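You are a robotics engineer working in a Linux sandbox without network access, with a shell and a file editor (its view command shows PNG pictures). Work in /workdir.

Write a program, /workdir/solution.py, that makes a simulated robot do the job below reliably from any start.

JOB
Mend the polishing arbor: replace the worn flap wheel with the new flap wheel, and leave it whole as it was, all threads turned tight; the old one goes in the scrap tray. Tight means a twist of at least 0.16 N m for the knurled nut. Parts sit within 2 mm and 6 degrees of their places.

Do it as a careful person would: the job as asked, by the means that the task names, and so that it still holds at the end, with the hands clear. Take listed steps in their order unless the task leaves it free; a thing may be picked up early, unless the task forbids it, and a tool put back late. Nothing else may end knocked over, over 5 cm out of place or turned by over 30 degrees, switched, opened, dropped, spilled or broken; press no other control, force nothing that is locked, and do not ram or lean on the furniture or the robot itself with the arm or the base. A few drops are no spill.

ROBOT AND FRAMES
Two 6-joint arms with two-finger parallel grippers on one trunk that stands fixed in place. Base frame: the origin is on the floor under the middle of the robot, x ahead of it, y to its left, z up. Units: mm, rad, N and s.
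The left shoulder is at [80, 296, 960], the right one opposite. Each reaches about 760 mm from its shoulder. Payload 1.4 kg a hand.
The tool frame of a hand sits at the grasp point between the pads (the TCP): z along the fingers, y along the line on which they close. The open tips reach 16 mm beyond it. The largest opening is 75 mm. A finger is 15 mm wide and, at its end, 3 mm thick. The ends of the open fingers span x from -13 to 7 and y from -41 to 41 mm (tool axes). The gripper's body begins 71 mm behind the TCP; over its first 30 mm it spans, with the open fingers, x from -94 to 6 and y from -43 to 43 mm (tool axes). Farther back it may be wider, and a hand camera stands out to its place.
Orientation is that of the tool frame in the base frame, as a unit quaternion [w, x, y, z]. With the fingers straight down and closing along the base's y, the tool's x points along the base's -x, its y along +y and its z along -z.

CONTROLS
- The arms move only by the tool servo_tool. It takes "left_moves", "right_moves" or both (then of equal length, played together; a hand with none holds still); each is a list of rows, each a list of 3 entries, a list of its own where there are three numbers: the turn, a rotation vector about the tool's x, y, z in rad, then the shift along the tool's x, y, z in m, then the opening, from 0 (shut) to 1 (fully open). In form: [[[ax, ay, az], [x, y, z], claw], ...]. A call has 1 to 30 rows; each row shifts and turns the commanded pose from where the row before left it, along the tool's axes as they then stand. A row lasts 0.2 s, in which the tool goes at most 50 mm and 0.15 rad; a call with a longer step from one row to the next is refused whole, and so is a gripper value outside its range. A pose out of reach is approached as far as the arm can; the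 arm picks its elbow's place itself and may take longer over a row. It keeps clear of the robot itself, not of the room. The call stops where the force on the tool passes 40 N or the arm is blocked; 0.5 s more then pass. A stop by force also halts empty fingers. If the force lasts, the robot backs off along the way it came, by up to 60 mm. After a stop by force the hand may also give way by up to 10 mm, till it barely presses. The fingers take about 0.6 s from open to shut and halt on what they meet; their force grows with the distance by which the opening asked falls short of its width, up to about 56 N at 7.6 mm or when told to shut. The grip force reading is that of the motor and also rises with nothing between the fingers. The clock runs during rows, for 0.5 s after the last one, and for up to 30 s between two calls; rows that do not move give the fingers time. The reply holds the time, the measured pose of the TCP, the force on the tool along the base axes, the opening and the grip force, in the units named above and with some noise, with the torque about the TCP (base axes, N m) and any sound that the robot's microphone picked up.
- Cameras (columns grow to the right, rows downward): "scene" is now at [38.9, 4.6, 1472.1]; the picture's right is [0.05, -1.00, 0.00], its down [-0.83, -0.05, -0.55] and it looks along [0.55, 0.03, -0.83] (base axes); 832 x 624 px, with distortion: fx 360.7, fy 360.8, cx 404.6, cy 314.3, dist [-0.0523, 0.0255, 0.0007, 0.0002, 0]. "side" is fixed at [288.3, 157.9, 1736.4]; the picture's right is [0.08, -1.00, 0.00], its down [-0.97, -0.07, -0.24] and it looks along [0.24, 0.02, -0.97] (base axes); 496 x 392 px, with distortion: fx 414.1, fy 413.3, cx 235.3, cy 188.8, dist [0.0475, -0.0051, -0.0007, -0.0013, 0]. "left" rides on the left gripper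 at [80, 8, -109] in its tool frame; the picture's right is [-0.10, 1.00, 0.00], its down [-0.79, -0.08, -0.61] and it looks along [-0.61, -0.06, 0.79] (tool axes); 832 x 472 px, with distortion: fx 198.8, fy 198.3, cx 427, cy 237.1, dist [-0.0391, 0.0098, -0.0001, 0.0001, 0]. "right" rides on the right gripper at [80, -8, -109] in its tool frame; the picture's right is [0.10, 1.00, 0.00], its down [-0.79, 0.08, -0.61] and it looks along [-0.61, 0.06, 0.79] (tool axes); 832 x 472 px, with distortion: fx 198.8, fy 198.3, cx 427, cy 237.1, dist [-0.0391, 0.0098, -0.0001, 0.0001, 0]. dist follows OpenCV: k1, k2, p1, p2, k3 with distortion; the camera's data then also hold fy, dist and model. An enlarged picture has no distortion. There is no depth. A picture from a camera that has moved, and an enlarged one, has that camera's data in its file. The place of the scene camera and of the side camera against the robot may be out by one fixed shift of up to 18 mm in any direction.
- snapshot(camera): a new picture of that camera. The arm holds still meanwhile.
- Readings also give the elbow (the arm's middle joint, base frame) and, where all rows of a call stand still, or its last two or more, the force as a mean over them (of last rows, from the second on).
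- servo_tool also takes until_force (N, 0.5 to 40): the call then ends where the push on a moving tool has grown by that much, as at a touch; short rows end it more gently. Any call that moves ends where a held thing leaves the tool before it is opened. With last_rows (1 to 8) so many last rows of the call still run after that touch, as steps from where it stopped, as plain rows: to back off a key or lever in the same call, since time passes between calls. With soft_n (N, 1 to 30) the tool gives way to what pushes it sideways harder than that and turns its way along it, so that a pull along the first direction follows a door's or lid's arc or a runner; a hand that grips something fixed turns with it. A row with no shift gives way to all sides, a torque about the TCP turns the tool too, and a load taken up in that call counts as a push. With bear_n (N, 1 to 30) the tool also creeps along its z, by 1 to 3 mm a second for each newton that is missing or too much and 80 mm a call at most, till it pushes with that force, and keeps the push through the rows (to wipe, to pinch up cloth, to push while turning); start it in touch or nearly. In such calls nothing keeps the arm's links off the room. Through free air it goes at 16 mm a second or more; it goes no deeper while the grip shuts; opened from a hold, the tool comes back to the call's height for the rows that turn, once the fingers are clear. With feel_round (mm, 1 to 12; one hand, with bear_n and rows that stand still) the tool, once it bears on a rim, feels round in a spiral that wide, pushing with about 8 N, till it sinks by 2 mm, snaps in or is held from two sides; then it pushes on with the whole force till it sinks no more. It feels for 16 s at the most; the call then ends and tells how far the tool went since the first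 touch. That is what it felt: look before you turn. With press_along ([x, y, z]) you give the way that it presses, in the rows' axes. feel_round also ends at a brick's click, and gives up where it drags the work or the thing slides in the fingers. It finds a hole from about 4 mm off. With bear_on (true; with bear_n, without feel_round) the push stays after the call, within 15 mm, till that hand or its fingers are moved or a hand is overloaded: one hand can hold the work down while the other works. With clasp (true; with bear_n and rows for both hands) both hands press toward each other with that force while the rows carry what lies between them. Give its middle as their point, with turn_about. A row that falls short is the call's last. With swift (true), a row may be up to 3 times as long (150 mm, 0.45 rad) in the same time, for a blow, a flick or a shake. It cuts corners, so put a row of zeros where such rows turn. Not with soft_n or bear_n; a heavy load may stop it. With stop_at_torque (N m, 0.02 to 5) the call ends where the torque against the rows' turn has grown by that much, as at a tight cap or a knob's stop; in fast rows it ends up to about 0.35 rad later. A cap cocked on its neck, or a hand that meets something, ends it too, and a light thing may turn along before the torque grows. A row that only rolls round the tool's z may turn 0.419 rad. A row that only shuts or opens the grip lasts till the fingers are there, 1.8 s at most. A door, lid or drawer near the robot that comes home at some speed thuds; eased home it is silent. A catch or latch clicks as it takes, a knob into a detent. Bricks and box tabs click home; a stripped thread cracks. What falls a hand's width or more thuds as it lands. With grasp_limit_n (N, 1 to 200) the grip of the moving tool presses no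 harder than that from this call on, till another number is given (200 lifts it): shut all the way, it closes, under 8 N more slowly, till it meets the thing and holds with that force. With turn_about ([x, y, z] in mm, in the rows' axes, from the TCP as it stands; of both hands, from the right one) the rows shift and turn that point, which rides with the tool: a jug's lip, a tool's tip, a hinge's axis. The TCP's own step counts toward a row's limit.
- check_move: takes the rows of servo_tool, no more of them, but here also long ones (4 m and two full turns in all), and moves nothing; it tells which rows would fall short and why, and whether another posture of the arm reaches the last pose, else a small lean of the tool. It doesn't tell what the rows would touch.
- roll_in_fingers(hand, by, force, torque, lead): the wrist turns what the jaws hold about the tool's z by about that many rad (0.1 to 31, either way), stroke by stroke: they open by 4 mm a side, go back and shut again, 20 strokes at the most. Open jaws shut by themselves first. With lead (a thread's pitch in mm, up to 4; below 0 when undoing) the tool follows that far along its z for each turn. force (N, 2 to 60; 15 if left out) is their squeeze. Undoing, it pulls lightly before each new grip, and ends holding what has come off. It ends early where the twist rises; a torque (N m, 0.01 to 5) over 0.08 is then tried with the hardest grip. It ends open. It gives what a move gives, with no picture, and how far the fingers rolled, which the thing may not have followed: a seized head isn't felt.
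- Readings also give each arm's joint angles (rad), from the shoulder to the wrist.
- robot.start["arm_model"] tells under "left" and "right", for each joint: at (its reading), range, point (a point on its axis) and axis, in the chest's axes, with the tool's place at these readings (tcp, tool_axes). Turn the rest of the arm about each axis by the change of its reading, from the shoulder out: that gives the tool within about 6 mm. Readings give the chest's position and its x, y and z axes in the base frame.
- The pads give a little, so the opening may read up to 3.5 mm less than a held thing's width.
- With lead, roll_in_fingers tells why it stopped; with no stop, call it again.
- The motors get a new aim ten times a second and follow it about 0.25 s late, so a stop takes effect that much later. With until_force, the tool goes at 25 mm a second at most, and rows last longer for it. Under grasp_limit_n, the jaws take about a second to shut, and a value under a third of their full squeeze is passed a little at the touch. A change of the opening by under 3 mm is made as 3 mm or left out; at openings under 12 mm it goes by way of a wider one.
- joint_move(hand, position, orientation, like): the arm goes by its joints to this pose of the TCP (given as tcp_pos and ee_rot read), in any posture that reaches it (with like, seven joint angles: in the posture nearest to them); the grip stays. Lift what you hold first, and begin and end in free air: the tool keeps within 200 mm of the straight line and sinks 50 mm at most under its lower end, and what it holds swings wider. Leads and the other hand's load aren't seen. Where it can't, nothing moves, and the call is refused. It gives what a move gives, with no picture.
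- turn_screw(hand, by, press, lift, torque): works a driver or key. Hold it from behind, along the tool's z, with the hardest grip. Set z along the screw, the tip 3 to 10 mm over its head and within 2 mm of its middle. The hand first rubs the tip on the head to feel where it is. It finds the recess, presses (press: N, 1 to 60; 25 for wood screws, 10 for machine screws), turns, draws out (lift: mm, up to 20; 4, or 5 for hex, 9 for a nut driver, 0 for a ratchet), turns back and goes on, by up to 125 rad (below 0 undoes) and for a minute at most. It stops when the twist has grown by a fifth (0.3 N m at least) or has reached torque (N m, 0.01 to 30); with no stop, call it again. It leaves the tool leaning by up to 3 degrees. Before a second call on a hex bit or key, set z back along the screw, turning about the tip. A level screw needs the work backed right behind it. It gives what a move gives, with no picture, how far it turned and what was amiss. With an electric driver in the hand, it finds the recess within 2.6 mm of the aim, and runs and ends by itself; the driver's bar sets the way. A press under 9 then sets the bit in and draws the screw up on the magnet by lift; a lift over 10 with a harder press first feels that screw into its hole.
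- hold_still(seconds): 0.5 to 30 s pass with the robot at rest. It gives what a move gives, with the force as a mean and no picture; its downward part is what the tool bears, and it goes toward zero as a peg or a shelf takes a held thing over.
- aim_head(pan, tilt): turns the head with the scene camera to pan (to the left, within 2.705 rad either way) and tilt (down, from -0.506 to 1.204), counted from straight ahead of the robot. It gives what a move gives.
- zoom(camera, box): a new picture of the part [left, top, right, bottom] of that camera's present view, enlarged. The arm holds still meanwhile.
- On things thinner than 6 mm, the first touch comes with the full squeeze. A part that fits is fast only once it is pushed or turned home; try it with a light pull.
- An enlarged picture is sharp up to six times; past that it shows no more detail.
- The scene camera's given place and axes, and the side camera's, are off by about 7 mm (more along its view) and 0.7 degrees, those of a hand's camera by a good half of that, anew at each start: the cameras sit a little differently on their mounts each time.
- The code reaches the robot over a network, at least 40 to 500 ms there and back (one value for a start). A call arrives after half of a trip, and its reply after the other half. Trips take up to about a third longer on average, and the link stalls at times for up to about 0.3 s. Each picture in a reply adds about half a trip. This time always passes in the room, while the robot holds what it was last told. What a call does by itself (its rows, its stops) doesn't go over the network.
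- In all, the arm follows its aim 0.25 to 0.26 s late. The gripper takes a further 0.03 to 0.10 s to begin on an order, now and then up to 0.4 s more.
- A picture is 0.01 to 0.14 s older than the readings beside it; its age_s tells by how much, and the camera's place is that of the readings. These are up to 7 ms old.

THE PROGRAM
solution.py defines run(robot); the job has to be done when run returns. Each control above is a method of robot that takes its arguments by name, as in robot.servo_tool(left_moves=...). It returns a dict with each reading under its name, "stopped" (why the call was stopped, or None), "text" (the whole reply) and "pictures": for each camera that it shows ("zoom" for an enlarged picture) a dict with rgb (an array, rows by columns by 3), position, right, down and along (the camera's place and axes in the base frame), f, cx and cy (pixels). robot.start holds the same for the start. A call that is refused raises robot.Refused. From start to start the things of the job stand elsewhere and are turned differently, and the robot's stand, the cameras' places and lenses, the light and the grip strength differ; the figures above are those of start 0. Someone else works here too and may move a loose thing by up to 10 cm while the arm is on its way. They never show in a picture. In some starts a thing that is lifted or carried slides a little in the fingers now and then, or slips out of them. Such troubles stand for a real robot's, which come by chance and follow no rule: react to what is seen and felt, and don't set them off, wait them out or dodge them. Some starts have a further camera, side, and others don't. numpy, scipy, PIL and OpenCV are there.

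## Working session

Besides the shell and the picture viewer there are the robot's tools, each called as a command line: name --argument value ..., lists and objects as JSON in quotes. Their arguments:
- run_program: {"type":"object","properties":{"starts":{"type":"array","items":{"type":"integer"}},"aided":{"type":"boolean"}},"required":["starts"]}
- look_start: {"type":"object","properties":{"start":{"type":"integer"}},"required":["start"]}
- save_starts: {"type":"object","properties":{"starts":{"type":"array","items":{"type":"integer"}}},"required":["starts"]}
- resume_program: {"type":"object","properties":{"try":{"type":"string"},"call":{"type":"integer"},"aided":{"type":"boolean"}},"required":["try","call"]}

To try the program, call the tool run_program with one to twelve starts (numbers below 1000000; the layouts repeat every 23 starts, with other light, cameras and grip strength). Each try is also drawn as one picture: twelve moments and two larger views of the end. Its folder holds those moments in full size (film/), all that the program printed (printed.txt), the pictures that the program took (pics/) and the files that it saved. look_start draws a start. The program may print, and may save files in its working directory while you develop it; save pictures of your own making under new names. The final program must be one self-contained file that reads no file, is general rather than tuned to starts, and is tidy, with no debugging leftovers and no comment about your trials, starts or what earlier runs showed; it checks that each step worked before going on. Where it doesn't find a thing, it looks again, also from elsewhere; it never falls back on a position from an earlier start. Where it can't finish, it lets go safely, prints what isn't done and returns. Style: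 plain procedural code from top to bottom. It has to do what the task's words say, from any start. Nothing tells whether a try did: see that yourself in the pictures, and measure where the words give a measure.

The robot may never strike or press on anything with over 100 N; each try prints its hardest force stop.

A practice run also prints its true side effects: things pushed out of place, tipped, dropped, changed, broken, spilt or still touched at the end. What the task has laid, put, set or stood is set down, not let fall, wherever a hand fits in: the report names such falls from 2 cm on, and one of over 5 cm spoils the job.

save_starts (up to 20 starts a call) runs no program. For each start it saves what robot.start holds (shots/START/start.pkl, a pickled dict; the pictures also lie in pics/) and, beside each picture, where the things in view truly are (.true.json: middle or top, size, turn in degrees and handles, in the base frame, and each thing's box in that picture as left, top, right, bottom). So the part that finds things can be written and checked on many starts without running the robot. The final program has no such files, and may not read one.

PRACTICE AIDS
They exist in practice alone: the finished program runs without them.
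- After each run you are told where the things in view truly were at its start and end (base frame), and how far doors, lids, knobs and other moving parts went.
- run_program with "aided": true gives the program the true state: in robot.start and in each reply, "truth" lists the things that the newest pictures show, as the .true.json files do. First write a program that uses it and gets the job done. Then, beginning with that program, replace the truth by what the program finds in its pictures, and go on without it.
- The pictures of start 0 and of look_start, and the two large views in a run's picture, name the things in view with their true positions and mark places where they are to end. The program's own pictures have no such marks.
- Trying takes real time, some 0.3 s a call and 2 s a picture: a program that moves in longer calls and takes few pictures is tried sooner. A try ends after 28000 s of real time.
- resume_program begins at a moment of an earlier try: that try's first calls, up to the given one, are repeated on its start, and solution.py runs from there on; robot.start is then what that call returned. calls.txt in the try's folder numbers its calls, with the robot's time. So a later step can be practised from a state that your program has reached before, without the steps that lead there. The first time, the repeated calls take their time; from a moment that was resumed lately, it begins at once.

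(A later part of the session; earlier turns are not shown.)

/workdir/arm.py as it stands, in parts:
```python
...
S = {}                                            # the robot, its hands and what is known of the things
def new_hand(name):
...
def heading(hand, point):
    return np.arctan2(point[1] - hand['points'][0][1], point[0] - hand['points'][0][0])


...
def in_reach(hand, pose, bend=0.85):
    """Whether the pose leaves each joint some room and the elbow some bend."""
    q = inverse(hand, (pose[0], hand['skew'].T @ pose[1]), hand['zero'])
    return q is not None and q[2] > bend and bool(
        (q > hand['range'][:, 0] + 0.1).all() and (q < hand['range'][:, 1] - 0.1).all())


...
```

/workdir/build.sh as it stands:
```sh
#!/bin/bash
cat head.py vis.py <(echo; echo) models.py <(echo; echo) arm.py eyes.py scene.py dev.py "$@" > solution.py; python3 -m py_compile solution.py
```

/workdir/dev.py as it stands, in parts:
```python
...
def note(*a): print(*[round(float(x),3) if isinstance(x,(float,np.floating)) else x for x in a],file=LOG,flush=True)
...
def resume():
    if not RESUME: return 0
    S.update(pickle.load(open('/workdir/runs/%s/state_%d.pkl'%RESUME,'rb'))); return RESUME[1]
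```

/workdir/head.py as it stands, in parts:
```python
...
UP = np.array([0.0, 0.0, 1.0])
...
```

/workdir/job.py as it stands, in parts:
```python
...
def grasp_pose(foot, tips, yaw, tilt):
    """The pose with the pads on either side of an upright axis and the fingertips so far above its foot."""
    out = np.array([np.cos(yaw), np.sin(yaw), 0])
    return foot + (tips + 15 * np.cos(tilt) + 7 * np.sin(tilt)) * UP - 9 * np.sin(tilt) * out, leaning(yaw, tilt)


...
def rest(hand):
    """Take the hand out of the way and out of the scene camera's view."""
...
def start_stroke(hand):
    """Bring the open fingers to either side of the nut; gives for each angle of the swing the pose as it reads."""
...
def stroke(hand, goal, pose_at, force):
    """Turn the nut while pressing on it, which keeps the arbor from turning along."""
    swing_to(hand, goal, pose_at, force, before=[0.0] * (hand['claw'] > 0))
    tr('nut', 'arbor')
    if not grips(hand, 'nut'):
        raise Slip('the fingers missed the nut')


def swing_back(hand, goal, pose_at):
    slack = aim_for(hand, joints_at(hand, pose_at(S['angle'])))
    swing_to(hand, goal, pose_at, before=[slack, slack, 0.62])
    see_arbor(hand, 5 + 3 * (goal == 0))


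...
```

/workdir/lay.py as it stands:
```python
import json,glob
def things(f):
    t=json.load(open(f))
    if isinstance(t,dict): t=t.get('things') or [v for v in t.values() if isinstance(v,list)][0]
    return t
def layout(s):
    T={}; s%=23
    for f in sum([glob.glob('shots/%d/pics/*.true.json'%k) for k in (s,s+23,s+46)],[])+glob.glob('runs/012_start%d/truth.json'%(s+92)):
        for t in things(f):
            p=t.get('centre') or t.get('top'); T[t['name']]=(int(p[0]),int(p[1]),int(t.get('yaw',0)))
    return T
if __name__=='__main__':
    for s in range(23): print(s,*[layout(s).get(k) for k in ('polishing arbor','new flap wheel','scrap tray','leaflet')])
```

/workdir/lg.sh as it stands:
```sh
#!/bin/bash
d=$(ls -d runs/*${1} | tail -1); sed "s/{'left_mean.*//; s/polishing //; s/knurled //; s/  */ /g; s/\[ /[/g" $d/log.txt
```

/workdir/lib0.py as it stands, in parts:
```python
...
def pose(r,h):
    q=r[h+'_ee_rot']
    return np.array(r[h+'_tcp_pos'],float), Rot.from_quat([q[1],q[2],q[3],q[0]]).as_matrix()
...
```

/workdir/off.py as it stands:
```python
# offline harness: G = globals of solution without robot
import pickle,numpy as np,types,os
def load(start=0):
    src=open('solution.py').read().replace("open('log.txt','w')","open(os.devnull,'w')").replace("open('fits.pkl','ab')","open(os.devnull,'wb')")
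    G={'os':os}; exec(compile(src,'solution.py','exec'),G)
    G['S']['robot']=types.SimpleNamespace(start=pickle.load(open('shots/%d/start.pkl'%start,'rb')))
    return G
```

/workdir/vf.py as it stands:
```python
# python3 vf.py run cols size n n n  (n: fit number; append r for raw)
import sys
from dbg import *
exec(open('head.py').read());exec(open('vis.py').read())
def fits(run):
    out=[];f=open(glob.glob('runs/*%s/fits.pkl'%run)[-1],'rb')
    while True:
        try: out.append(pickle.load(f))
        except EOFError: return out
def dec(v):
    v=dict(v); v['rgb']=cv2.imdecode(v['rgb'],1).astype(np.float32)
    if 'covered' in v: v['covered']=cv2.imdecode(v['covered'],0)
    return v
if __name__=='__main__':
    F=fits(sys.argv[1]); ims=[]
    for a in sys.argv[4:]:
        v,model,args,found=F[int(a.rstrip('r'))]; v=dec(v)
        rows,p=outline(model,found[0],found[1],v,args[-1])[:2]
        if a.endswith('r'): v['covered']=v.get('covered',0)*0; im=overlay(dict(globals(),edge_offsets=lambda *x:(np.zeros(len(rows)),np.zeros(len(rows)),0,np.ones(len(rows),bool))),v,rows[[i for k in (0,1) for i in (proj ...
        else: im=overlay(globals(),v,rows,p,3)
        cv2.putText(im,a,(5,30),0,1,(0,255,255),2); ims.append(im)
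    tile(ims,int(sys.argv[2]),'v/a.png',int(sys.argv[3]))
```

```bash
cd /workdir && cat > exp6.py <<'E'

def row_to(hand,pose):
    before,facing=hand['aim']
    return [Rot.from_matrix(facing.T@pose[1]).as_rotvec().tolist(),(facing.T@(pose[0]-before)/1000).tolist(),hand['claw']]
def run(robot):
    global RESUME
    RESUME=('019_start8',8); S['robot']=robot; resume()
    left,right=S['hands']
    pose_at=start_stroke(left)
    for k in range(14):
        stroke(left,S['angle']+0.05,pose_at,20)
        note('UNDO',k,left['moment'][2])
    swing_back(left,S['angle'],pose_at)
    rest(left)
    r=robot.check_move(right_moves=[row_to(right,grasp_pose(np.array([300,-244,744.]),7,0.2,0.44))])
    note({k:v for k,v in r.items() if k!='pictures'})
    r=robot.check_move(right_moves=[row_to(right,grasp_pose(np.array([400,-244,744.]),7,0.2,0.44))])
    note({k:v for k,v in r.items() if k!='pictures'})
    out=[]
    for y in (-300,-150):
      for tilt in (0.44,0.7):
        for swing in (0,0.6):
          for x in (240,270,300,330,360):
            foot=np.array([x,y,740.]); pose=grasp_pose(foot,3,heading(right,foot)+swing,tilt)
            r=robot.check_move(right_moves=[row_to(right,pose)])
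            note('CHK',x,y,tilt,swing,in_reach(right,pose),r['text'][:200])
E
./build.sh job.py exp6.py
```

```text
(no output)
```

resume_program --try "019_start8" --call 483 --aided true

```text
start 8: the program crashed; ended at 1082 s after 11 calls; force stops 0; side effects: arbor nut is still touched; picture: runs/020_start8/film.png
truly, at the start (base frame, mm): polishing arbor middle [502.0, 41.0, 804.0], turned -125.0 degrees; new flap wheel middle [524.0, 262.0, 755.0], turned -166.0 degrees; fleece wheel middle [502.0, 41.0, 832.0], turned -125.0 degrees; arbor flange middle [502.0, 41.0, 847.0], turned -125.0 degrees; knurled nut middle [502.0, 41.0, 861.0], turned -125.0 degrees; worn flap wheel middle [502.0, 41.0, 807.0], turned -125.0 degrees; scrap tray top [535.0, -210.0, 744.0], turned -90.0 degrees; scrap tray middle [535.0, -210.0, 757.0], turned -90.0 degrees; polishing compound bar middle [475.0, 480.0, 750.0], turned -79.0 degrees
truly, at the end (base frame, mm): polishing arbor middle [502.0, 37.0, 804.0], turned -117.0 degrees; new flap wheel middle [502.0, 37.0, 807.0], turned 174.0 degrees; fleece wheel middle [502.0, 37.0, 832.0], turned -118.0 degrees; arbor flange middle [502.0, 37.0, 847.0], turned -118.0 degrees; knurled nut middle [502.0, 37.0, 861.0], turned 45.0 degrees; worn flap wheel middle [541.0, -210.0, 759.0], turned -154.0 degrees; scrap tray top [535.0, -210.0, 744.0], turned -90.0 degrees; scrap tray middle [535.0, -210.0, 757.0], turned -90.0 degrees; leaflet middle [774.0, 218.0, 873.0], turned -85.0 degrees; small flap wheel middle [555.0, -360.0, 750.0], turned -103.0 degrees
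Traceback (most recent call last):
  File "solution.py", line 1349, in run
    stroke(left,S['angle']+0.05,pose_at,20)
    ~~~~~~^^^^^^^^^^^^^^^^^^^^^^^^^^^^^^^^^
  File "solution.py", line 1181, in stroke
    swing_to(hand, goal, pose_at, force, before=[0.0] * (hand['claw'] > 0))
    ~~~~~~~~^^^^^^^^^^^^^^^^^^^^^^^^^^^^^^^^^^^^^^^^^^^^^^^^^^^^^^^^^^^^^^^
  File "solution.py", line 1151, in swing_to
    play(hand, [*before, *leading(hand, [pose_at(angle) for angle in angles], force)])
                          ~~~~~~~^^^^^^^^^^^^^^^^^^^^^^^^^^^^^^^^^^^^^^^^^^^^^^^^^^^
  File "solution.py", line 405, in leading
    before, q = q, joints_at(hand, pose, q)
                   ~~~~~~~~~^^^^^^^^^^^^^^^
  File "solution.py", line 392, in joints_at
    raise Trouble('a pose is out of reach')
<run_path>.Trouble: a pose is out of reach
```

```bash
cd /workdir && ./lg.sh 020_start8 | grep -v "^ fit" | cut -c1-150
```

```text
 left [1.43 -0.33 -1.2 ] [-0.04 -0.53 0.15] sag [0.55 1.34 1.27]
 . 1069.1 l [494.5 40.2 871.4] lag [50.2 -20. 81. ] [-5.9 -13.3 -1.1] w 28.6 F [-4.7 4.1 18.1] M [-0.26 -0.37 -0.33] 
 truth nut [502, 40, 861] y16 t0; arbor [502, 40, 804] y-122 t0;
UNDO 0 -0.33
 . 1070.3 l [494.4 39. 871.5] lag [48.4 -19.3 80.7] [-5.6 -13.1 -1.2] w 28.6 F [-4.3 4.5 19.3] M [-0.34 -0.39 -0.28] 
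 truth nut [502, 39, 861] y19 t0; arbor [502, 39, 804] y-121 t0;
UNDO 1 -0.28
 . 1071.6 l [494.6 38.7 871.5] lag [46.9 -17.7 80.3] [-5.6 -12.9 -1.7] w 28.6 F [-4.3 4.6 18.7] M [-0.3 -0.25 -0.32] 
 truth nut [502, 39, 861] y21 t0; arbor [502, 39, 804] y-121 t0;
UNDO 2 -0.32
 . 1072.9 l [494.3 37.7 871.9] lag [44.7 -16.8 80.3] [-5.3 -12.7 -1.5] w 28.6 F [-3.7 4.9 17.9] M [-0.3 -0.15 -0.28] 
 truth nut [502, 38, 861] y24 t0; arbor [502, 38, 804] y-120 t0;
UNDO 3 -0.28
 . 1074.1 l [495. 37.1 871.9] lag [43.3 -15.6 79.9] [-4.9 -12.3 -1.5] w 28.6 F [-5.2 3.9 18.2] M [-0.36 -0.37 -0.29] 
 truth nut [502, 38, 861] y27 t0; arbor [502, 38, 804] y-119 t0;
UNDO 4 -0.29
 . 1075.4 l [495.4 36.7 872.2] lag [41.7 -13.9 79.8] [-4.5 -11.8 -1.4] w 28.6 F [-5.3 5.3 17.7] M [-0.23 -0.41 -0.25] 
 truth nut [502, 37, 861] y30 t0; arbor [502, 37, 804] y-118 t0;
UNDO 5 -0.25
 . 1076.7 l [495.7 36.2 872.6] lag [39.9 -12.3 79.9] [-4.3 -11.7 -1.5] w 28.6 F [-1. 1.9 19.5] M [-0.32 -0.16 -0.24] 
 truth nut [502, 37, 861] y33 t0; arbor [502, 37, 804] y-118 t0;
UNDO 6 -0.24
 . 1078.1 l [496.6 36.5 872.8] lag [38. -10.8 79.8] [-3.9 -11.2 -1. ] w 28.6 F [-6.6 3.9 18. ] M [-0.24 -0.47 -0.18] 
 truth nut [502, 37, 861] y36 t0; arbor [502, 37, 804] y-118 t0;
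UNDO 7 -0.18
 . 1079.4 l [496.3 34.9 873.2] lag [35.8 -9.4 79.8] [-3.6 -10.8 -1.2] w 28.6 F [-3.3 2.8 18.7] M [-0.18 -0.3 -0.18] 
 truth nut [502, 37, 861] y39 t0; arbor [502, 37, 804] y-117 t0;
UNDO 8 -0.18
 . 1080.6 l [495. 37.2 869.9] lag [30.9 -6.7 76.2] [-2.7 -9.8 -1.1] w 28.6 F [-4.1 3.8 16.2] M [-0.24 -0.48 -0.15] 
 truth nut [502, 37, 861] y42 t0; arbor [502, 37, 804] y-117 t0;
UNDO 9 -0.15
 . 1081.9 l [490.2 38.4 863.2] lag [24.3 -1.4 69.1] [-1.7 -8.1 -1. ] w 28.6 F [-3.9 3.1 16.4] M [-0.27 -0.44 -0.03] 
 truth nut [502, 37, 861] y45 t0; arbor [502, 37, 804] y-117 t0;
UNDO 10 -0.03
```

```bash
cd /workdir && cat > exp6.py <<'E'

def row_to(hand,pose):
    before,facing=hand['aim']
    return [Rot.from_matrix(facing.T@pose[1]).as_rotvec().tolist(),(facing.T@(pose[0]-before)/1000).tolist(),hand['claw']]
def run(robot):
    S['robot']=robot
    left,right=S['hands']=new_hand('left'),new_hand('right')
    rest(left); rest(right)
    r=robot.check_move(right_moves=[row_to(right,grasp_pose(np.array([300,-244,744.]),7,0.2,0.44))])
    note({k:v for k,v in r.items() if k!='pictures'})
    r=robot.check_move(right_moves=[row_to(right,grasp_pose(np.array([400,-244,744.]),7,0.2,0.44))])
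    note({k:v for k,v in r.items() if k!='pictures'})
    for y in (-300,-150,0):
      for tilt in (0.44,0.7):
        for swing in (0,0.6):
          for x in (240,270,300,330,360):
            foot=np.array([x,y,740.]); pose=grasp_pose(foot,3,heading(right,foot)+swing,tilt)
            r=robot.check_move(right_moves=[row_to(right,pose)])
            note('CHK',x,y,tilt,swing,in_reach(right,pose),r['text'][:200].replace('\n',' '))
E
./build.sh job.py exp6.py
```

```text
(no output)
```

run_program --starts '[10]' --aided true

```text
start 10: the program ran to its end; ended at 12 s after 66 calls; force stops 0; side effects: none; picture: runs/021_start10/film.png
truly, at the start (base frame, mm): polishing arbor middle [462.0, 48.0, 804.0], turned 172.0 degrees; new flap wheel middle [598.0, 79.0, 755.0], turned 179.0 degrees; fleece wheel middle [462.0, 48.0, 832.0], turned 172.0 degrees; arbor flange middle [462.0, 48.0, 847.0], turned 172.0 degrees; knurled nut middle [462.0, 48.0, 861.0], turned 172.0 degrees; worn flap wheel middle [462.0, 48.0, 807.0], turned 172.0 degrees; scrap tray top [300.0, -244.0, 744.0], turned -135.0 degrees; scrap tray middle [300.0, -244.0, 757.0], turned -135.0 degrees; small flap wheel middle [209.0, -364.0, 750.0], turned -148.0 degrees; leaflet middle [685.0, -178.0, 873.0], turned -131.0 degrees
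truly, at the end (base frame, mm): polishing arbor middle [462.0, 48.0, 804.0], turned 172.0 degrees; new flap wheel middle [598.0, 79.0, 755.0], turned 179.0 degrees; fleece wheel middle [462.0, 48.0, 832.0], turned 172.0 degrees; arbor flange middle [462.0, 48.0, 847.0], turned 172.0 degrees; knurled nut middle [462.0, 48.0, 861.0], turned 172.0 degrees; worn flap wheel middle [462.0, 48.0, 807.0], turned 172.0 degrees; scrap tray top [300.0, -244.0, 744.0], turned -135.0 degrees; small flap wheel middle [209.0, -364.0, 750.0], turned -148.0 degrees; scrap tray middle [300.0, -244.0, 757.0], turned -135.0 degrees
```

```bash
cd /workdir && ./lg.sh 021_start10 | grep -v "^ \." | head -2 | cut -c1-1200;  ./lg.sh 021_start10 | grep CHK | cut -c1-150 | head -24
```

```text
{'stopped': None, 'text': "right hand would fall short: row 1 (row 1: the arm would meet the robot's body; short by 45.0 mm and 0.122 rad; no clear posture reaches the last pose from here; it does with the tool turned by [-0.209, 0.14, -0.087] rad about the base axes)", 'right hand would fall short': "row 1 (row 1: the arm would meet the robot's body; short by 45.0 mm and 0.122 rad; no clear posture reaches the last pose from here; it does with the tool turned by [-0.209, 0.14, -0.087] rad about the base axes)", 'truth': [{'name': 'arbor', 'centre': [462.0, 48.0, 804.0], 'size': [72.0, 72.0, 127.0], 'yaw': 172.0, 'tilt': 0, 'foot_top_z': [740.0, 867.0]}, {'name': 'new flap wheel', 'centre': [598.0, 79.0, 755.0], 'size': [56.0, 56.0, 30.0], 'yaw': 179.0, 'tilt': 0, 'foot_top_z': [740.0, 770.0]}, {'name': 'fleece wheel', 'centre': [462.0, 48.0, 832.0], 'size': [56.0, 56.0, 20.0], 'yaw': 172.0, 'tilt': 0, 'foot_top_z': [822.0, 842.0]}, {'name': 'arbor flange', 'centre': [462.0, 48.0, 847.0], 'size': [40.0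, 40.0, 11.0], 'yaw': 172.0, 'tilt': 0, 'foot_top_z': [842.0, 853.0]}, {'name': 'nut', 'centre': [462.0, 48.0, 861.0], 'size': [30.0, 30.0, 16.0], 'yaw': 172.0, 'tilt': 0, 'foot_top_z
{'stopped': None, 'text': 'every row is in reach', 'every row is in reach': '', 'truth': [{'name': 'arbor', 'centre': [462.0, 48.0, 804.0], 'size': [72.0, 72.0, 127.0], 'yaw': 172.0, 'tilt': 0, 'foot_top_z': [740.0, 867.0]}, {'name': 'new flap wheel', 'centre': [598.0, 79.0, 755.0], 'size': [56.0, 56.0, 30.0], 'yaw': 179.0, 'tilt': 0, 'foot_top_z': [740.0, 770.0]}, {'name': 'fleece wheel', 'centre': [462.0, 48.0, 832.0], 'size': [56.0, 56.0, 20.0], 'yaw': 172.0, 'tilt': 0, 'foot_top_z': [822.0, 842.0]}, {'name': 'arbor flange', 'centre': [462.0, 48.0, 847.0], 'size': [40.0, 40.0, 11.0], 'yaw': 172.0, 'tilt': 0, 'foot_top_z': [842.0, 853.0]}, {'name': 'nut', 'centre': [462.0, 48.0, 861.0], 'size': [30.0, 30.0, 16.0], 'yaw': 172.0, 'tilt': 0, 'foot_top_z': [853.0, 869.0]}, {'name': 'worn flap wheel', 'centre': [462.0, 48.0, 807.0], 'size': [56.0, 56.0, 30.0], 'yaw': 172.0, 'tilt': 0, 'foot_top_z': [792.0, 822.0]}, {'name': 'scrap tray', 'top': [300.0, -244.0, 744.0], 'size': [144.0, 124.0], 'yaw': -135.0}, {'name': 'small flap wheel', 'centre': [209.0, -364.0, 750.0], 'size': [50.0, 50.0, 20.0], 'yaw': -148.0, 'tilt': 0, 'foot_top_z': [740.0, 760.0]}, {'name': 'scrap tray', 'centre':
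CHK 240 -300 0.44 0 False right hand would fall short: row 1 (row 1: the arm would meet the robot's body; short by 175.0 mm and 0.419 rad; no clear po
CHK 270 -300 0.44 0 True right hand would fall short: row 1 (row 1: the arm would meet the robot's body; short by 155.0 mm and 0.367 rad; no clear pos
CHK 300 -300 0.44 0 True right hand would fall short: row 1 (row 1: the arm would meet the robot's body; short by 50.0 mm and 0.105 rad; no clear post
CHK 330 -300 0.44 0 True every row is in reach
CHK 360 -300 0.44 0 True every row is in reach
CHK 240 -300 0.44 0.6 True right hand would fall short: row 1 (row 1: the arm would meet the robot's body; short by 49.0 mm and 0.209 rad; no clear po
CHK 270 -300 0.44 0.6 True right hand would fall short: row 1 (row 1: the arm would meet the robot's body; short by 49.0 mm and 0.209 rad; no clear po
CHK 300 -300 0.44 0.6 True right hand would fall short: row 1 (row 1: the arm would meet the robot's body; short by 39.0 mm and 0.157 rad; another pos
CHK 330 -300 0.44 0.6 True every row is in reach
CHK 360 -300 0.44 0.6 True every row is in reach
CHK 240 -300 0.7 0 False right hand would fall short: row 1 (row 1: the arm would meet the robot's body; short by 196.0 mm and 0.524 rad; no clear pos
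CHK 270 -300 0.7 0 False right hand would fall short: row 1 (row 1: the arm would meet the robot's body; short by 185.0 mm and 0.489 rad; no clear pos
CHK 300 -300 0.7 0 False right hand would fall short: row 1 (row 1: the arm would meet the robot's body; short by 80.0 mm and 0.209 rad; no clear post
CHK 330 -300 0.7 0 True right hand would fall short: row 1 (row 1: the arm would meet the robot's body; short by 79.0 mm and 0.192 rad; another postur
CHK 360 -300 0.7 0 True every row is in reach
CHK 240 -300 0.7 0.6 False right hand would fall short: row 1 (row 1: the arm would meet the robot's body; short by 94.0 mm and 0.419 rad; no clear po
CHK 270 -300 0.7 0.6 False right hand would fall short: row 1 (row 1: the arm would meet the robot's body; short by 78.0 mm and 0.332 rad; no clear po
CHK 300 -300 0.7 0.6 True right hand would fall short: row 1 (row 1: the arm would meet the robot's body; short by 79.0 mm and 0.332 rad; another post
CHK 330 -300 0.7 0.6 True right hand would fall short: row 1 (row 1: the arm would meet the robot's body; short by 75.0 mm and 0.314 rad; another post
CHK 360 -300 0.7 0.6 True every row is in reach
CHK 240 -150 0.44 0 True right hand would fall short: row 1 (row 1: the arm would meet the robot's body; short by 262.0 mm and 0.925 rad; no clear pos
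CHK 270 -150 0.44 0 True right hand would fall short: row 1 (row 1: the arm would meet the robot's body; short by 247.0 mm and 0.82 rad; no clear post
CHK 300 -150 0.44 0 True right hand would fall short: row 1 (row 1: the arm would meet the robot's body; short by 215.0 mm and 0.681 rad; another post
CHK 330 -150 0.44 0 True every row is in reach
```

```bash
cd /workdir && python3 - <<'E'
import re,numpy as np,off
G=off.load(10); h=G['new_hand']('right')
rows=[]
for l in open('runs/021_start10/log.txt'):
    if l.startswith('CHK'):
        p=l.split(); x,y,t,s=map(float,p[1:5]); ok='every' in l
        foot=np.array([x,y,740.]); pose=G['grasp_pose'](foot,3,G['heading'](h,foot)+s,t)
        pts=[pose[0]+pose[1]@b for b in ([-94,0,-101],[-44,0,-160],[-44,0,-200],[-44,0,-250])]
        rows.append((ok,[round(q[0]) for q in pts],round(pts[2][2]),x,y,t,s,p[5]))
for r in sorted(rows,key=lambda r:r[1][2]): 
    if 130<r[1][2]<250: print(r)
print(h['points'],h['tcp0'])
E
```

```text
(False, [241, 165, 139, 107], 940, 240.0, -300.0, 0.7, 0.0, 'False')
(False, [241, 178, 157, 130], 940, 240.0, -300.0, 0.7, 0.6, 'False')
(False, [241, 182, 162, 138], 940, 240.0, -150.0, 0.7, 0.0, 'False')
(False, [271, 195, 169, 137], 940, 270.0, -300.0, 0.7, 0.0, 'False')
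(False, [271, 208, 187, 160], 940, 270.0, -300.0, 0.7, 0.6, 'False')
(False, [271, 209, 188, 162], 940, 270.0, -150.0, 0.7, 0.0, 'True')
(False, [241, 201, 188, 171], 940, 240.0, 0.0, 0.7, 0.0, 'True')
(False, [278, 208, 191, 169], 959, 240.0, -300.0, 0.44, 0.0, 'False')
(False, [272, 213, 199, 182], 959, 240.0, -300.0, 0.44, 0.6, 'True')
(False, [301, 225, 199, 167], 940, 300.0, -300.0, 0.7, 0.0, 'False')
(False, [269, 215, 202, 186], 959, 240.0, -150.0, 0.44, 0.0, 'True')
(False, [240, 219, 212, 204], 940, 240.0, -150.0, 0.7, 0.6, 'True')
(False, [271, 227, 212, 194], 940, 270.0, 0.0, 0.7, 0.0, 'True')
(False, [301, 236, 214, 187], 940, 300.0, -150.0, 0.7, 0.0, 'True')
(False, [260, 223, 215, 204], 959, 240.0, 0.0, 0.44, 0.0, 'True')
(False, [301, 238, 217, 190], 940, 300.0, -300.0, 0.7, 0.6, 'True')
(False, [308, 238, 221, 199], 959, 270.0, -300.0, 0.44, 0.0, 'True')
(True, [250, 231, 227, 221], 959, 240.0, -150.0, 0.44, 0.6, 'True')
(False, [302, 243, 229, 212], 959, 270.0, -300.0, 0.44, 0.6, 'True')
(False, [331, 255, 229, 197], 940, 330.0, -300.0, 0.7, 0.0, 'True')
(False, [301, 244, 230, 213], 959, 270.0, -150.0, 0.44, 0.0, 'True')
(False, [270, 244, 235, 224], 940, 270.0, -150.0, 0.7, 0.6, 'True')
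(False, [301, 253, 237, 217], 940, 300.0, 0.0, 0.7, 0.0, 'True')
(False, [331, 264, 242, 214], 940, 330.0, -150.0, 0.7, 0.0, 'True')
(False, [292, 252, 242, 230], 959, 270.0, 0.0, 0.44, 0.0, 'True')
(False, [238, 242, 243, 244], 959, 240.0, 0.0, 0.44, 0.6, 'True')
(False, [240, 244, 246, 248], 940, 240.0, 0.0, 0.7, 0.6, 'True')
(False, [331, 268, 247, 220], 940, 330.0, -300.0, 0.7, 0.6, 'True')
[[  59.8 -299.9  919.1]
 [  76.9 -289.6  960. ]
 [ 138.  -253.1 1214.2]
 [ 352.9 -124.3 1242.9]
 [ 387.4 -103.6 1169.2]
 [ 353.6 -123.5 1133.6]] [ 310.1 -122.2 1002.4]
```

```bash
cd /workdir && python3 - <<'E'
import re,numpy as np,off
G=off.load(10); h=G['new_hand']('right')
rows=[]
for l in open('runs/021_start10/log.txt'):
    if l.startswith('CHK'):
        p=l.split(); x,y,t,s=map(float,p[1:5]); ok='every' in l
        foot=np.array([x,y,740.]); pose=G['grasp_pose'](foot,3,G['heading'](h,foot)+s,t)
        pts=[pose[0]+pose[1]@b for b in ([-94,0,-101],[-44,0,-160],[-44,0,-200],[-44,0,-250])]
        rows.append((ok,[round(q[0]) for q in pts],round(pts[2][2]),x,y,t,s,p[5]))
for r in sorted(rows,key=lambda r:r[1][2]): 
    if 250<=r[1][2]<310: print(r)
print([r for r in rows if not r[0] and r[1][2]>=310])
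E
python3 lay.py | cut -c1-200
```

```text
(False, [338, 268, 251, 229], 959, 300.0, -300.0, 0.44, 0.0, 'True')
(True, [283, 259, 253, 246], 959, 270.0, -150.0, 0.44, 0.6, 'True')
(False, [332, 273, 258, 240], 959, 300.0, -150.0, 0.44, 0.0, 'True')
(False, [332, 273, 259, 242], 959, 300.0, -300.0, 0.44, 0.6, 'True')
(True, [361, 285, 259, 227], 940, 360.0, -300.0, 0.7, 0.0, 'True')
(True, [300, 270, 259, 247], 940, 300.0, -150.0, 0.7, 0.6, 'True')
(True, [331, 280, 262, 241], 940, 330.0, 0.0, 0.7, 0.0, 'True')
(True, [324, 280, 269, 256], 959, 300.0, 0.0, 0.44, 0.0, 'True')
(False, [270, 270, 269, 269], 959, 270.0, 0.0, 0.44, 0.6, 'True')
(False, [270, 269, 269, 268], 940, 270.0, 0.0, 0.7, 0.6, 'True')
(True, [361, 293, 270, 241], 940, 360.0, -150.0, 0.7, 0.0, 'True')
(True, [361, 298, 277, 250], 940, 360.0, -300.0, 0.7, 0.6, 'True')
(True, [315, 287, 280, 272], 959, 300.0, -150.0, 0.44, 0.6, 'True')
(True, [368, 298, 281, 259], 959, 330.0, -300.0, 0.44, 0.0, 'True')
(True, [330, 296, 285, 270], 940, 330.0, -150.0, 0.7, 0.6, 'True')
(True, [363, 302, 287, 268], 959, 330.0, -150.0, 0.44, 0.0, 'True')
(True, [362, 303, 289, 272], 959, 330.0, -300.0, 0.44, 0.6, 'True')
(True, [361, 307, 289, 266], 940, 360.0, 0.0, 0.7, 0.0, 'True')
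(False, [300, 294, 292, 290], 940, 300.0, 0.0, 0.7, 0.6, 'True')
(True, [303, 298, 296, 295], 959, 300.0, 0.0, 0.44, 0.6, 'True')
(True, [356, 308, 297, 283], 959, 330.0, 0.0, 0.44, 0.0, 'True')
(True, [347, 316, 308, 298], 959, 330.0, -150.0, 0.44, 0.6, 'True')
[]
0 (451, 165, -92) (591, 58, 146) (535, -110, -90) None
1 (423, 26, -60) (448, 157, -41) (598, -124, -45) (575, 290, -41)
2 (527, 174, -69) (409, 75, 91) (435, -210, -90) (728, 163, -92)
3 (411, 62, -125) (550, 21, -49) (476, -125, -46) (626, -306, -139)
4 (482, 94, -124) (358, 45, -12) (435, -310, -90) (663, 68, -94)
5 (366, 136, -34) (470, -4, -124) (385, -260, -90) None
6 (516, 34, -77) (471, 253, 8) (485, -310, -90) None
7 (482, 87, -116) (555, 340, -3) (485, -160, -90) None
8 (502, 41, -125) (524, 261, -166) (535, -210, -90) None
9 (524, 196, -78) (663, 216, -91) (585, -160, -90) None
10 (462, 48, 172) (598, 79, 179) (300, -244, -135) (685, -178, -131)
11 (392, 124, -127) (429, 236, 165) (435, -260, -90) None
12 (396, 162, -10) (346, 277, -52) (512, -10, -59) (769, -73, -81)
13 (447, 213, -68) (618, 301, -27) (535, -210, -90) None
14 (372, 151, -73) (556, 475, -12) (435, -160, -90) None
15 (449, 169, -161) (555, 316, 120) (535, -210, -90) None
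16 (427, 203, -51) (357, 375, -53) (435, -160, -90) (656, 252, -84)
17 (496, 192, -54) (387, 276, -43) (435, -260, -90) (704, 168, -82)
18 (393, 178, -91) (454, 401, 26) (398, 18, 24) None
19 (488, 42, -114) (460, 219, -6) (485, -260, -90) None
20 (483, 41, -60) (574, 139, 94) (435, -310, -90) None
21 (503, 47, -37) (597, 277, 174) (535, -310, -90) None
22 (405, 185, -53) (515, -71, -69) (435, -360, -90) None
```

```bash
cd /workdir && ./build.sh job.py && cat > t13.py <<'E'
from vf import *
import off,time
G=off.load(); G['S'].update(rise=0.); G['keep']=lambda *a:0
def kind(m): return 'arbor%d'%len(m['hulls']) if len(m['hulls'])>1 else [n for n,p in G['PARTS'].items() if p['width']==m['width'] and p['crisp']==m['crisp']][0]
for run in sys.argv[1:]:
    F=fits(run); last=None
    for k,(v,model,args,found) in enumerate(F):
        key=v['rgb'].tobytes()[:4000]
        new=key!=last; last=key
        if not new or 'covered' not in v or args[2]<16 or args[2]>30: continue
        same=[f for f in F[k:k+10] if f[0]['rgb'].tobytes()[:4000]==key]; best=max(same,key=lambda f:f[3][2])[3]
        v=dec(v); foot=args[0]
        feet=foot+np.stack(np.broadcast_arrays(*np.mgrid[-60:61:3.,-60:61:3.],0),-1)
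        wide=foot+1.6*(feet-foot)
        seen=G['usable'](v,G['project'](v,wide.reshape(-1,3)))
        v['table']=np.median(G['tones_at'](dict(v,table=0),wide).reshape(-1,3)[seen],0)
        sc=G['likeness'](v,model,feet); g=feet.reshape(-1,3)[sc.argmax()]
        f2=G['fit_model'](v,model,g,UP,10,16,0.08,args[-1]); f2=G['fit_model'](v,model,*f2[:2],0,4,0.08,args[-1])
        print(run[4:],k,kind(model),'like %.2f'%sc.max(),'moved',np.round(g-foot)[:2],'share %.2f/%.2f'%(f2[2],best[2]),'diff',np.round(f2[0]-best[0]),'like@ %.2f/%.2f'%tuple(G['likeness'](v,model,f[0][None,None])[0,0] for f in (f2,best)))
E
python3 t13.py 019_start3 019_start11 019_start8 019_start12
```

```text
start3 2 arbor8 like 0.48 moved [-24.  18.] share 0.82/0.49 diff [ 1. -1. -0.] like@ 0.30/0.22
start3 30 arbor8 like 0.47 moved [-24.  18.] share 0.82/0.59 diff [ 3. -1. -6.] like@ 0.25/0.28
start3 119 arbor8 like 0.39 moved [-3.  3.] share 0.81/0.88 diff [  -1.    2. -122.] like@ 0.37/0.03
start3 131 arbor7 like 0.67 moved [0. 6.] share 0.79/0.81 diff [ 0. -0. -0.] like@ 0.66/0.66
start3 141 arbor6 like 0.73 moved [0. 0.] share 0.78/0.78 diff [ 0. -0. -0.] like@ 0.66/0.66
start3 163 arbor5 like 0.74 moved [3. 0.] share 0.75/0.75 diff [ 0. -0. -0.] like@ 0.76/0.76
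start3 173 worn wheel like 0.67 moved [  0. -12.] share 0.71/0.71 diff [ 0.  0. -0.] like@ 0.60/0.54
start3 181 new wheel like 0.60 moved [-9.  6.] share 0.65/0.70 diff [ 0. -0.  0.] like@ 0.55/0.56
start3 191 arbor4 like 0.82 moved [ 6. -9.] share 0.92/0.92 diff [ 0. -0. -0.] like@ 0.84/0.84
start3 223 fleece wheel like 0.83 moved [0. 3.] share 0.91/0.91 diff [ 0. -0. -0.] like@ 0.79/0.79
start3 231 arbor5 like 0.71 moved [3. 0.] share 0.80/0.81 diff [-0. -0.  0.] like@ 0.61/0.61
start3 243 flange like 0.90 moved [0. 0.] share 0.81/0.82 diff [ 0.  0. -0.] like@ 0.89/0.89
start3 251 arbor6 like 0.67 moved [0. 3.] share 0.86/0.86 diff [ 0. -0. -0.] like@ 0.63/0.63
start3 275 nut like 0.54 moved [0. 6.] share 0.95/0.92 diff [ 0. -0. -0.] like@ 0.54/0.54
start3 283 arbor7 like 0.60 moved [0. 3.] share 0.83/0.83 diff [ 0. -0. -0.] like@ 0.52/0.52
start3 300 arbor8 like 0.43 moved [0. 3.] share 0.87/0.95 diff [  -1.    1. -122.] like@ 0.33/0.03
start11 2 arbor8 like 0.58 moved [  9. -24.] share 0.86/0.85 diff [  11.   -7. -109.] like@ 0.28/0.05
start11 73 arbor8 like 0.46 moved [3. 0.] share 0.82/0.87 diff [  -0.    1. -123.] like@ 0.33/0.03
start11 85 arbor7 like 0.63 moved [0. 0.] share 0.84/0.84 diff [ 0. -0. -0.] like@ 0.59/0.59
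start11 95 arbor6 like 0.72 moved [0. 0.] share 0.80/0.80 diff [ 0. -0. -0.] like@ 0.63/0.63
start11 105 arbor5 like 0.77 moved [0. 0.] share 0.85/0.85 diff [ 0. -0. -0.] like@ 0.67/0.67
start11 115 worn wheel like 0.67 moved [ 6. 30.] share 0.73/0.34 diff [ 8. 11. 16.] like@ 0.65/0.13
start11 145 worn wheel like 0.46 moved [12.  0.] share 0.46/0.41 diff [-12. -11.  26.] like@ 0.41/0.38
start11 161 worn wheel like 0.82 moved [ 3. 30.] share 0.72/0.71 diff [-0. -0.  0.] like@ 0.64/0.64
start11 171 new wheel like 0.52 moved [12.  0.] share 0.60/0.60 diff [0. 0. 0.] like@ 0.45/0.46
start11 187 new wheel like 0.56 moved [9. 3.] share 0.58/0.60 diff [-0.  0.  0.] like@ 0.48/0.48
start11 215 new wheel like 0.64 moved [9. 0.] share 0.68/0.68 diff [0. 0. 0.] like@ 0.58/0.60
start11 225 arbor4 like 0.81 moved [ 9. -6.] share 0.85/0.84 diff [ 0. -0. -0.] like@ 0.84/0.84
start11 271 fleece wheel like 0.88 moved [ 9. 15.] share 0.94/0.92 diff [ 0.  0. -0.] like@ 0.83/0.83
start11 279 arbor5 like 0.70 moved [0. 3.] share 0.81/0.81 diff [ 0.  0. -0.] like@ 0.63/0.63
start11 291 flange like 0.73 moved [ 3. -3.] share 0.74/0.75 diff [-0. -0.  0.] like@ 0.71/0.71
start11 299 arbor6 like 0.66 moved [0. 3.] share 0.87/0.87 diff [ 0. -0. -0.] like@ 0.61/0.61
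start11 315 nut like 0.50 moved [  0. -21.] share 0.88/0.91 diff [-0. -0. -0.] like@ 0.51/0.51
start11 323 arbor7 like 0.66 moved [0. 3.] share 0.86/0.87 diff [ 0. -0. -0.] like@ 0.59/0.59
start11 336 arbor8 like 0.40 moved [-3.  3.] share 0.88/0.91 diff [  -2.    0. -122.] like@ 0.31/0.04
start8 2 arbor8 like 0.53 moved [ 0. 21.] share 0.85/0.93 diff [  -5.    8. -114.] like@ 0.48/0.07
start8 97 arbor8 like 0.39 moved [-3.  3.] share 0.86/0.88 diff [  -1.    1. -122.] like@ 0.36/0.03
start8 109 arbor7 like 0.68 moved [0. 0.] share 0.86/0.86 diff [ 0. -0. -0.] like@ 0.65/0.65
start8 119 arbor6 like 0.67 moved [ 0. -3.] share 0.86/0.87 diff [ 0. -0. -0.] like@ 0.68/0.68
start8 129 arbor5 like 0.71 moved [3. 0.] share 0.75/0.75 diff [ 0. -0. -0.] like@ 0.72/0.72
start8 139 worn wheel like 0.53 moved [21. 60.] share 0.78/0.29 diff [17. 34. 11.] like@ 0.60/0.09
start8 165 worn wheel like 0.79 moved [-3.  3.] share 0.61/0.65 diff [-0.  0. -0.] like@ 0.74/0.74
start8 173 new wheel like 0.46 moved [-12.  -3.] share 0.58/0.59 diff [ 0. -0. -0.] like@ 0.46/0.46
start8 205 arbor4 like 0.85 moved [ 0. -3.] share 0.84/0.84 diff [ 0. -0. -0.] like@ 0.84/0.84
start8 261 fleece wheel like 0.81 moved [3. 3.] share 0.88/0.88 diff [ 0. -0. -0.] like@ 0.80/0.80
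start8 269 arbor5 like 0.71 moved [ 0. -3.] share 0.81/0.82 diff [ 0. -0. -0.] like@ 0.63/0.63
start8 285 flange like 0.71 moved [-9. -6.] share 0.70/0.70 diff [-0.  0.  0.] like@ 0.70/0.70
start8 293 arbor6 like 0.63 moved [0. 3.] share 0.88/0.88 diff [ 0. -0. -0.] like@ 0.61/0.61
start8 309 nut like 0.44 moved [-3.  0.] share 0.97/0.97 diff [-0.  0.  0.] like@ 0.48/0.48
start8 317 arbor7 like 0.64 moved [0. 0.] share 0.85/0.82 diff [ 0. -0. -0.] like@ 0.59/0.59
start8 334 arbor8 like 0.42 moved [-3.  3.] share 0.87/0.87 diff [ 0. -0.  0.] like@ 0.32/0.32
start12 2 arbor8 like 0.53 moved [ 3. -3.] share 0.83/0.91 diff [   1.    3. -113.] like@ 0.47/0.04
start12 76 arbor8 like 0.43 moved [-3.  0.] share 0.83/0.86 diff [  -1.    1. -122.] like@ 0.32/0.02
start12 88 arbor7 like 0.67 moved [0. 3.] share 0.82/0.82 diff [ 0. -0. -0.] like@ 0.62/0.62
start12 98 arbor6 like 0.74 moved [ 3. -3.] share 0.80/0.79 diff [-0. -0. -0.] like@ 0.70/0.70
start12 108 arbor5 like 0.74 moved [0. 3.] share 0.83/0.84 diff [ 0. -0. -0.] like@ 0.73/0.73
start12 118 new wheel like 0.57 moved [-6.  3.] share 0.66/0.67 diff [ 0. -0. -0.] like@ 0.57/0.57
start12 130 arbor4 like 0.85 moved [ 3. -3.] share 0.80/0.80 diff [ 0. -0. -0.] like@ 0.84/0.84
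start12 170 fleece wheel like 0.78 moved [0. 3.] share 0.88/0.89 diff [ 0.  0. -0.] like@ 0.75/0.75
start12 182 fleece wheel like 0.53 moved [-42. -48.] share 0.83/0.06 diff [-24. -28.   8.] like@ 0.51/0.22
start12 201 fleece wheel like 0.79 moved [-6. -3.] share 0.88/0.88 diff [ 0.  0. -0.] like@ 0.69/0.69
start12 209 arbor5 like 0.69 moved [-3.  0.] share 0.84/0.84 diff [-0. -0.  0.] like@ 0.64/0.64
start12 221 flange like 0.74 moved [-6.  3.] share 0.80/0.80 diff [-0.  0.  0.] like@ 0.70/0.70
start12 229 arbor6 like 0.71 moved [0. 0.] share 0.82/0.82 diff [ 0. -0. -0.] like@ 0.65/0.65
start12 241 nut like 0.50 moved [ 0. -6.] share 0.95/0.92 diff [-0.  0.  0.] like@ 0.53/0.53
start12 249 arbor7 like 0.62 moved [0. 3.] share 0.84/0.85 diff [-0.  0. -0.] like@ 0.58/0.58
start12 262 arbor8 like 0.39 moved [-3.  3.] share 0.87/0.87 diff [ 0. -0. -0.] like@ 0.32/0.32
```

```bash
cd /workdir && cat > slides.py <<'E'
import re,sys,glob,numpy as np
for d in sorted(glob.glob('runs/%s*/log.txt'%sys.argv[1])):
    out=[];prev=None;t=0
    for l in open(d):
        if l.startswith('   .'): t=float(l.split()[1])
        if re.match('TAKE|PICK',l): prev=None
        if l.startswith('SLIP') and 'left the' in l: out.append('OUT(%s t%d)'%(l.split()[1],t))
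        m=re.match(r'held (.*?) \[(.*?)\] \[(.*?)\] (.*)',l)
        if m:
            g=np.array(m[2].split(),float);a=np.array(m[3].split(),float)
            if prev is not None:
                dl=g-prev[0]; da=np.degrees(np.arccos(min(1,a@prev[1]/np.linalg.norm(a)/np.linalg.norm(prev[1]))))
                if np.linalg.norm(dl)>2.5 or da>5: out.append('%s t%d down %.1f side %.1f rot %d;'%(m[1],t,-dl@a,np.linalg.norm(dl-(dl@a)*a),da))
            prev=g,a
    print(d.split('/')[1],*out)
E
python3 slides.py 019; python3 slides.py 018; python3 slides.py 017
```

```text
019_start10
019_start11 OUT(new t447) OUT(new t472)
019_start12
019_start3
019_start4 worn wheel t373 down 0.9 side 2.5 rot 0; new wheel t400 down 1.4 side 2.2 rot 2; new wheel t429 down 1.4 side 2.2 rot 1; new wheel t461 down 1.7 side 2.9 rot 1;
019_start6 worn wheel t434 down 3.9 side 8.1 rot 3; flange t567 down 2.9 side 5.7 rot 1; OUT(flange t568)
019_start7 worn wheel t397 down 1.0 side 2.5 rot 0; flange t587 down 2.2 side 4.1 rot 1;
019_start8
018_start0 worn wheel t464 down 1.3 side 2.7 rot 1;
018_start5 worn wheel t344 down 1.1 side 2.7 rot 0;
018_start6
018_start9
017_start0
017_start5
017_start6
017_start9
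```

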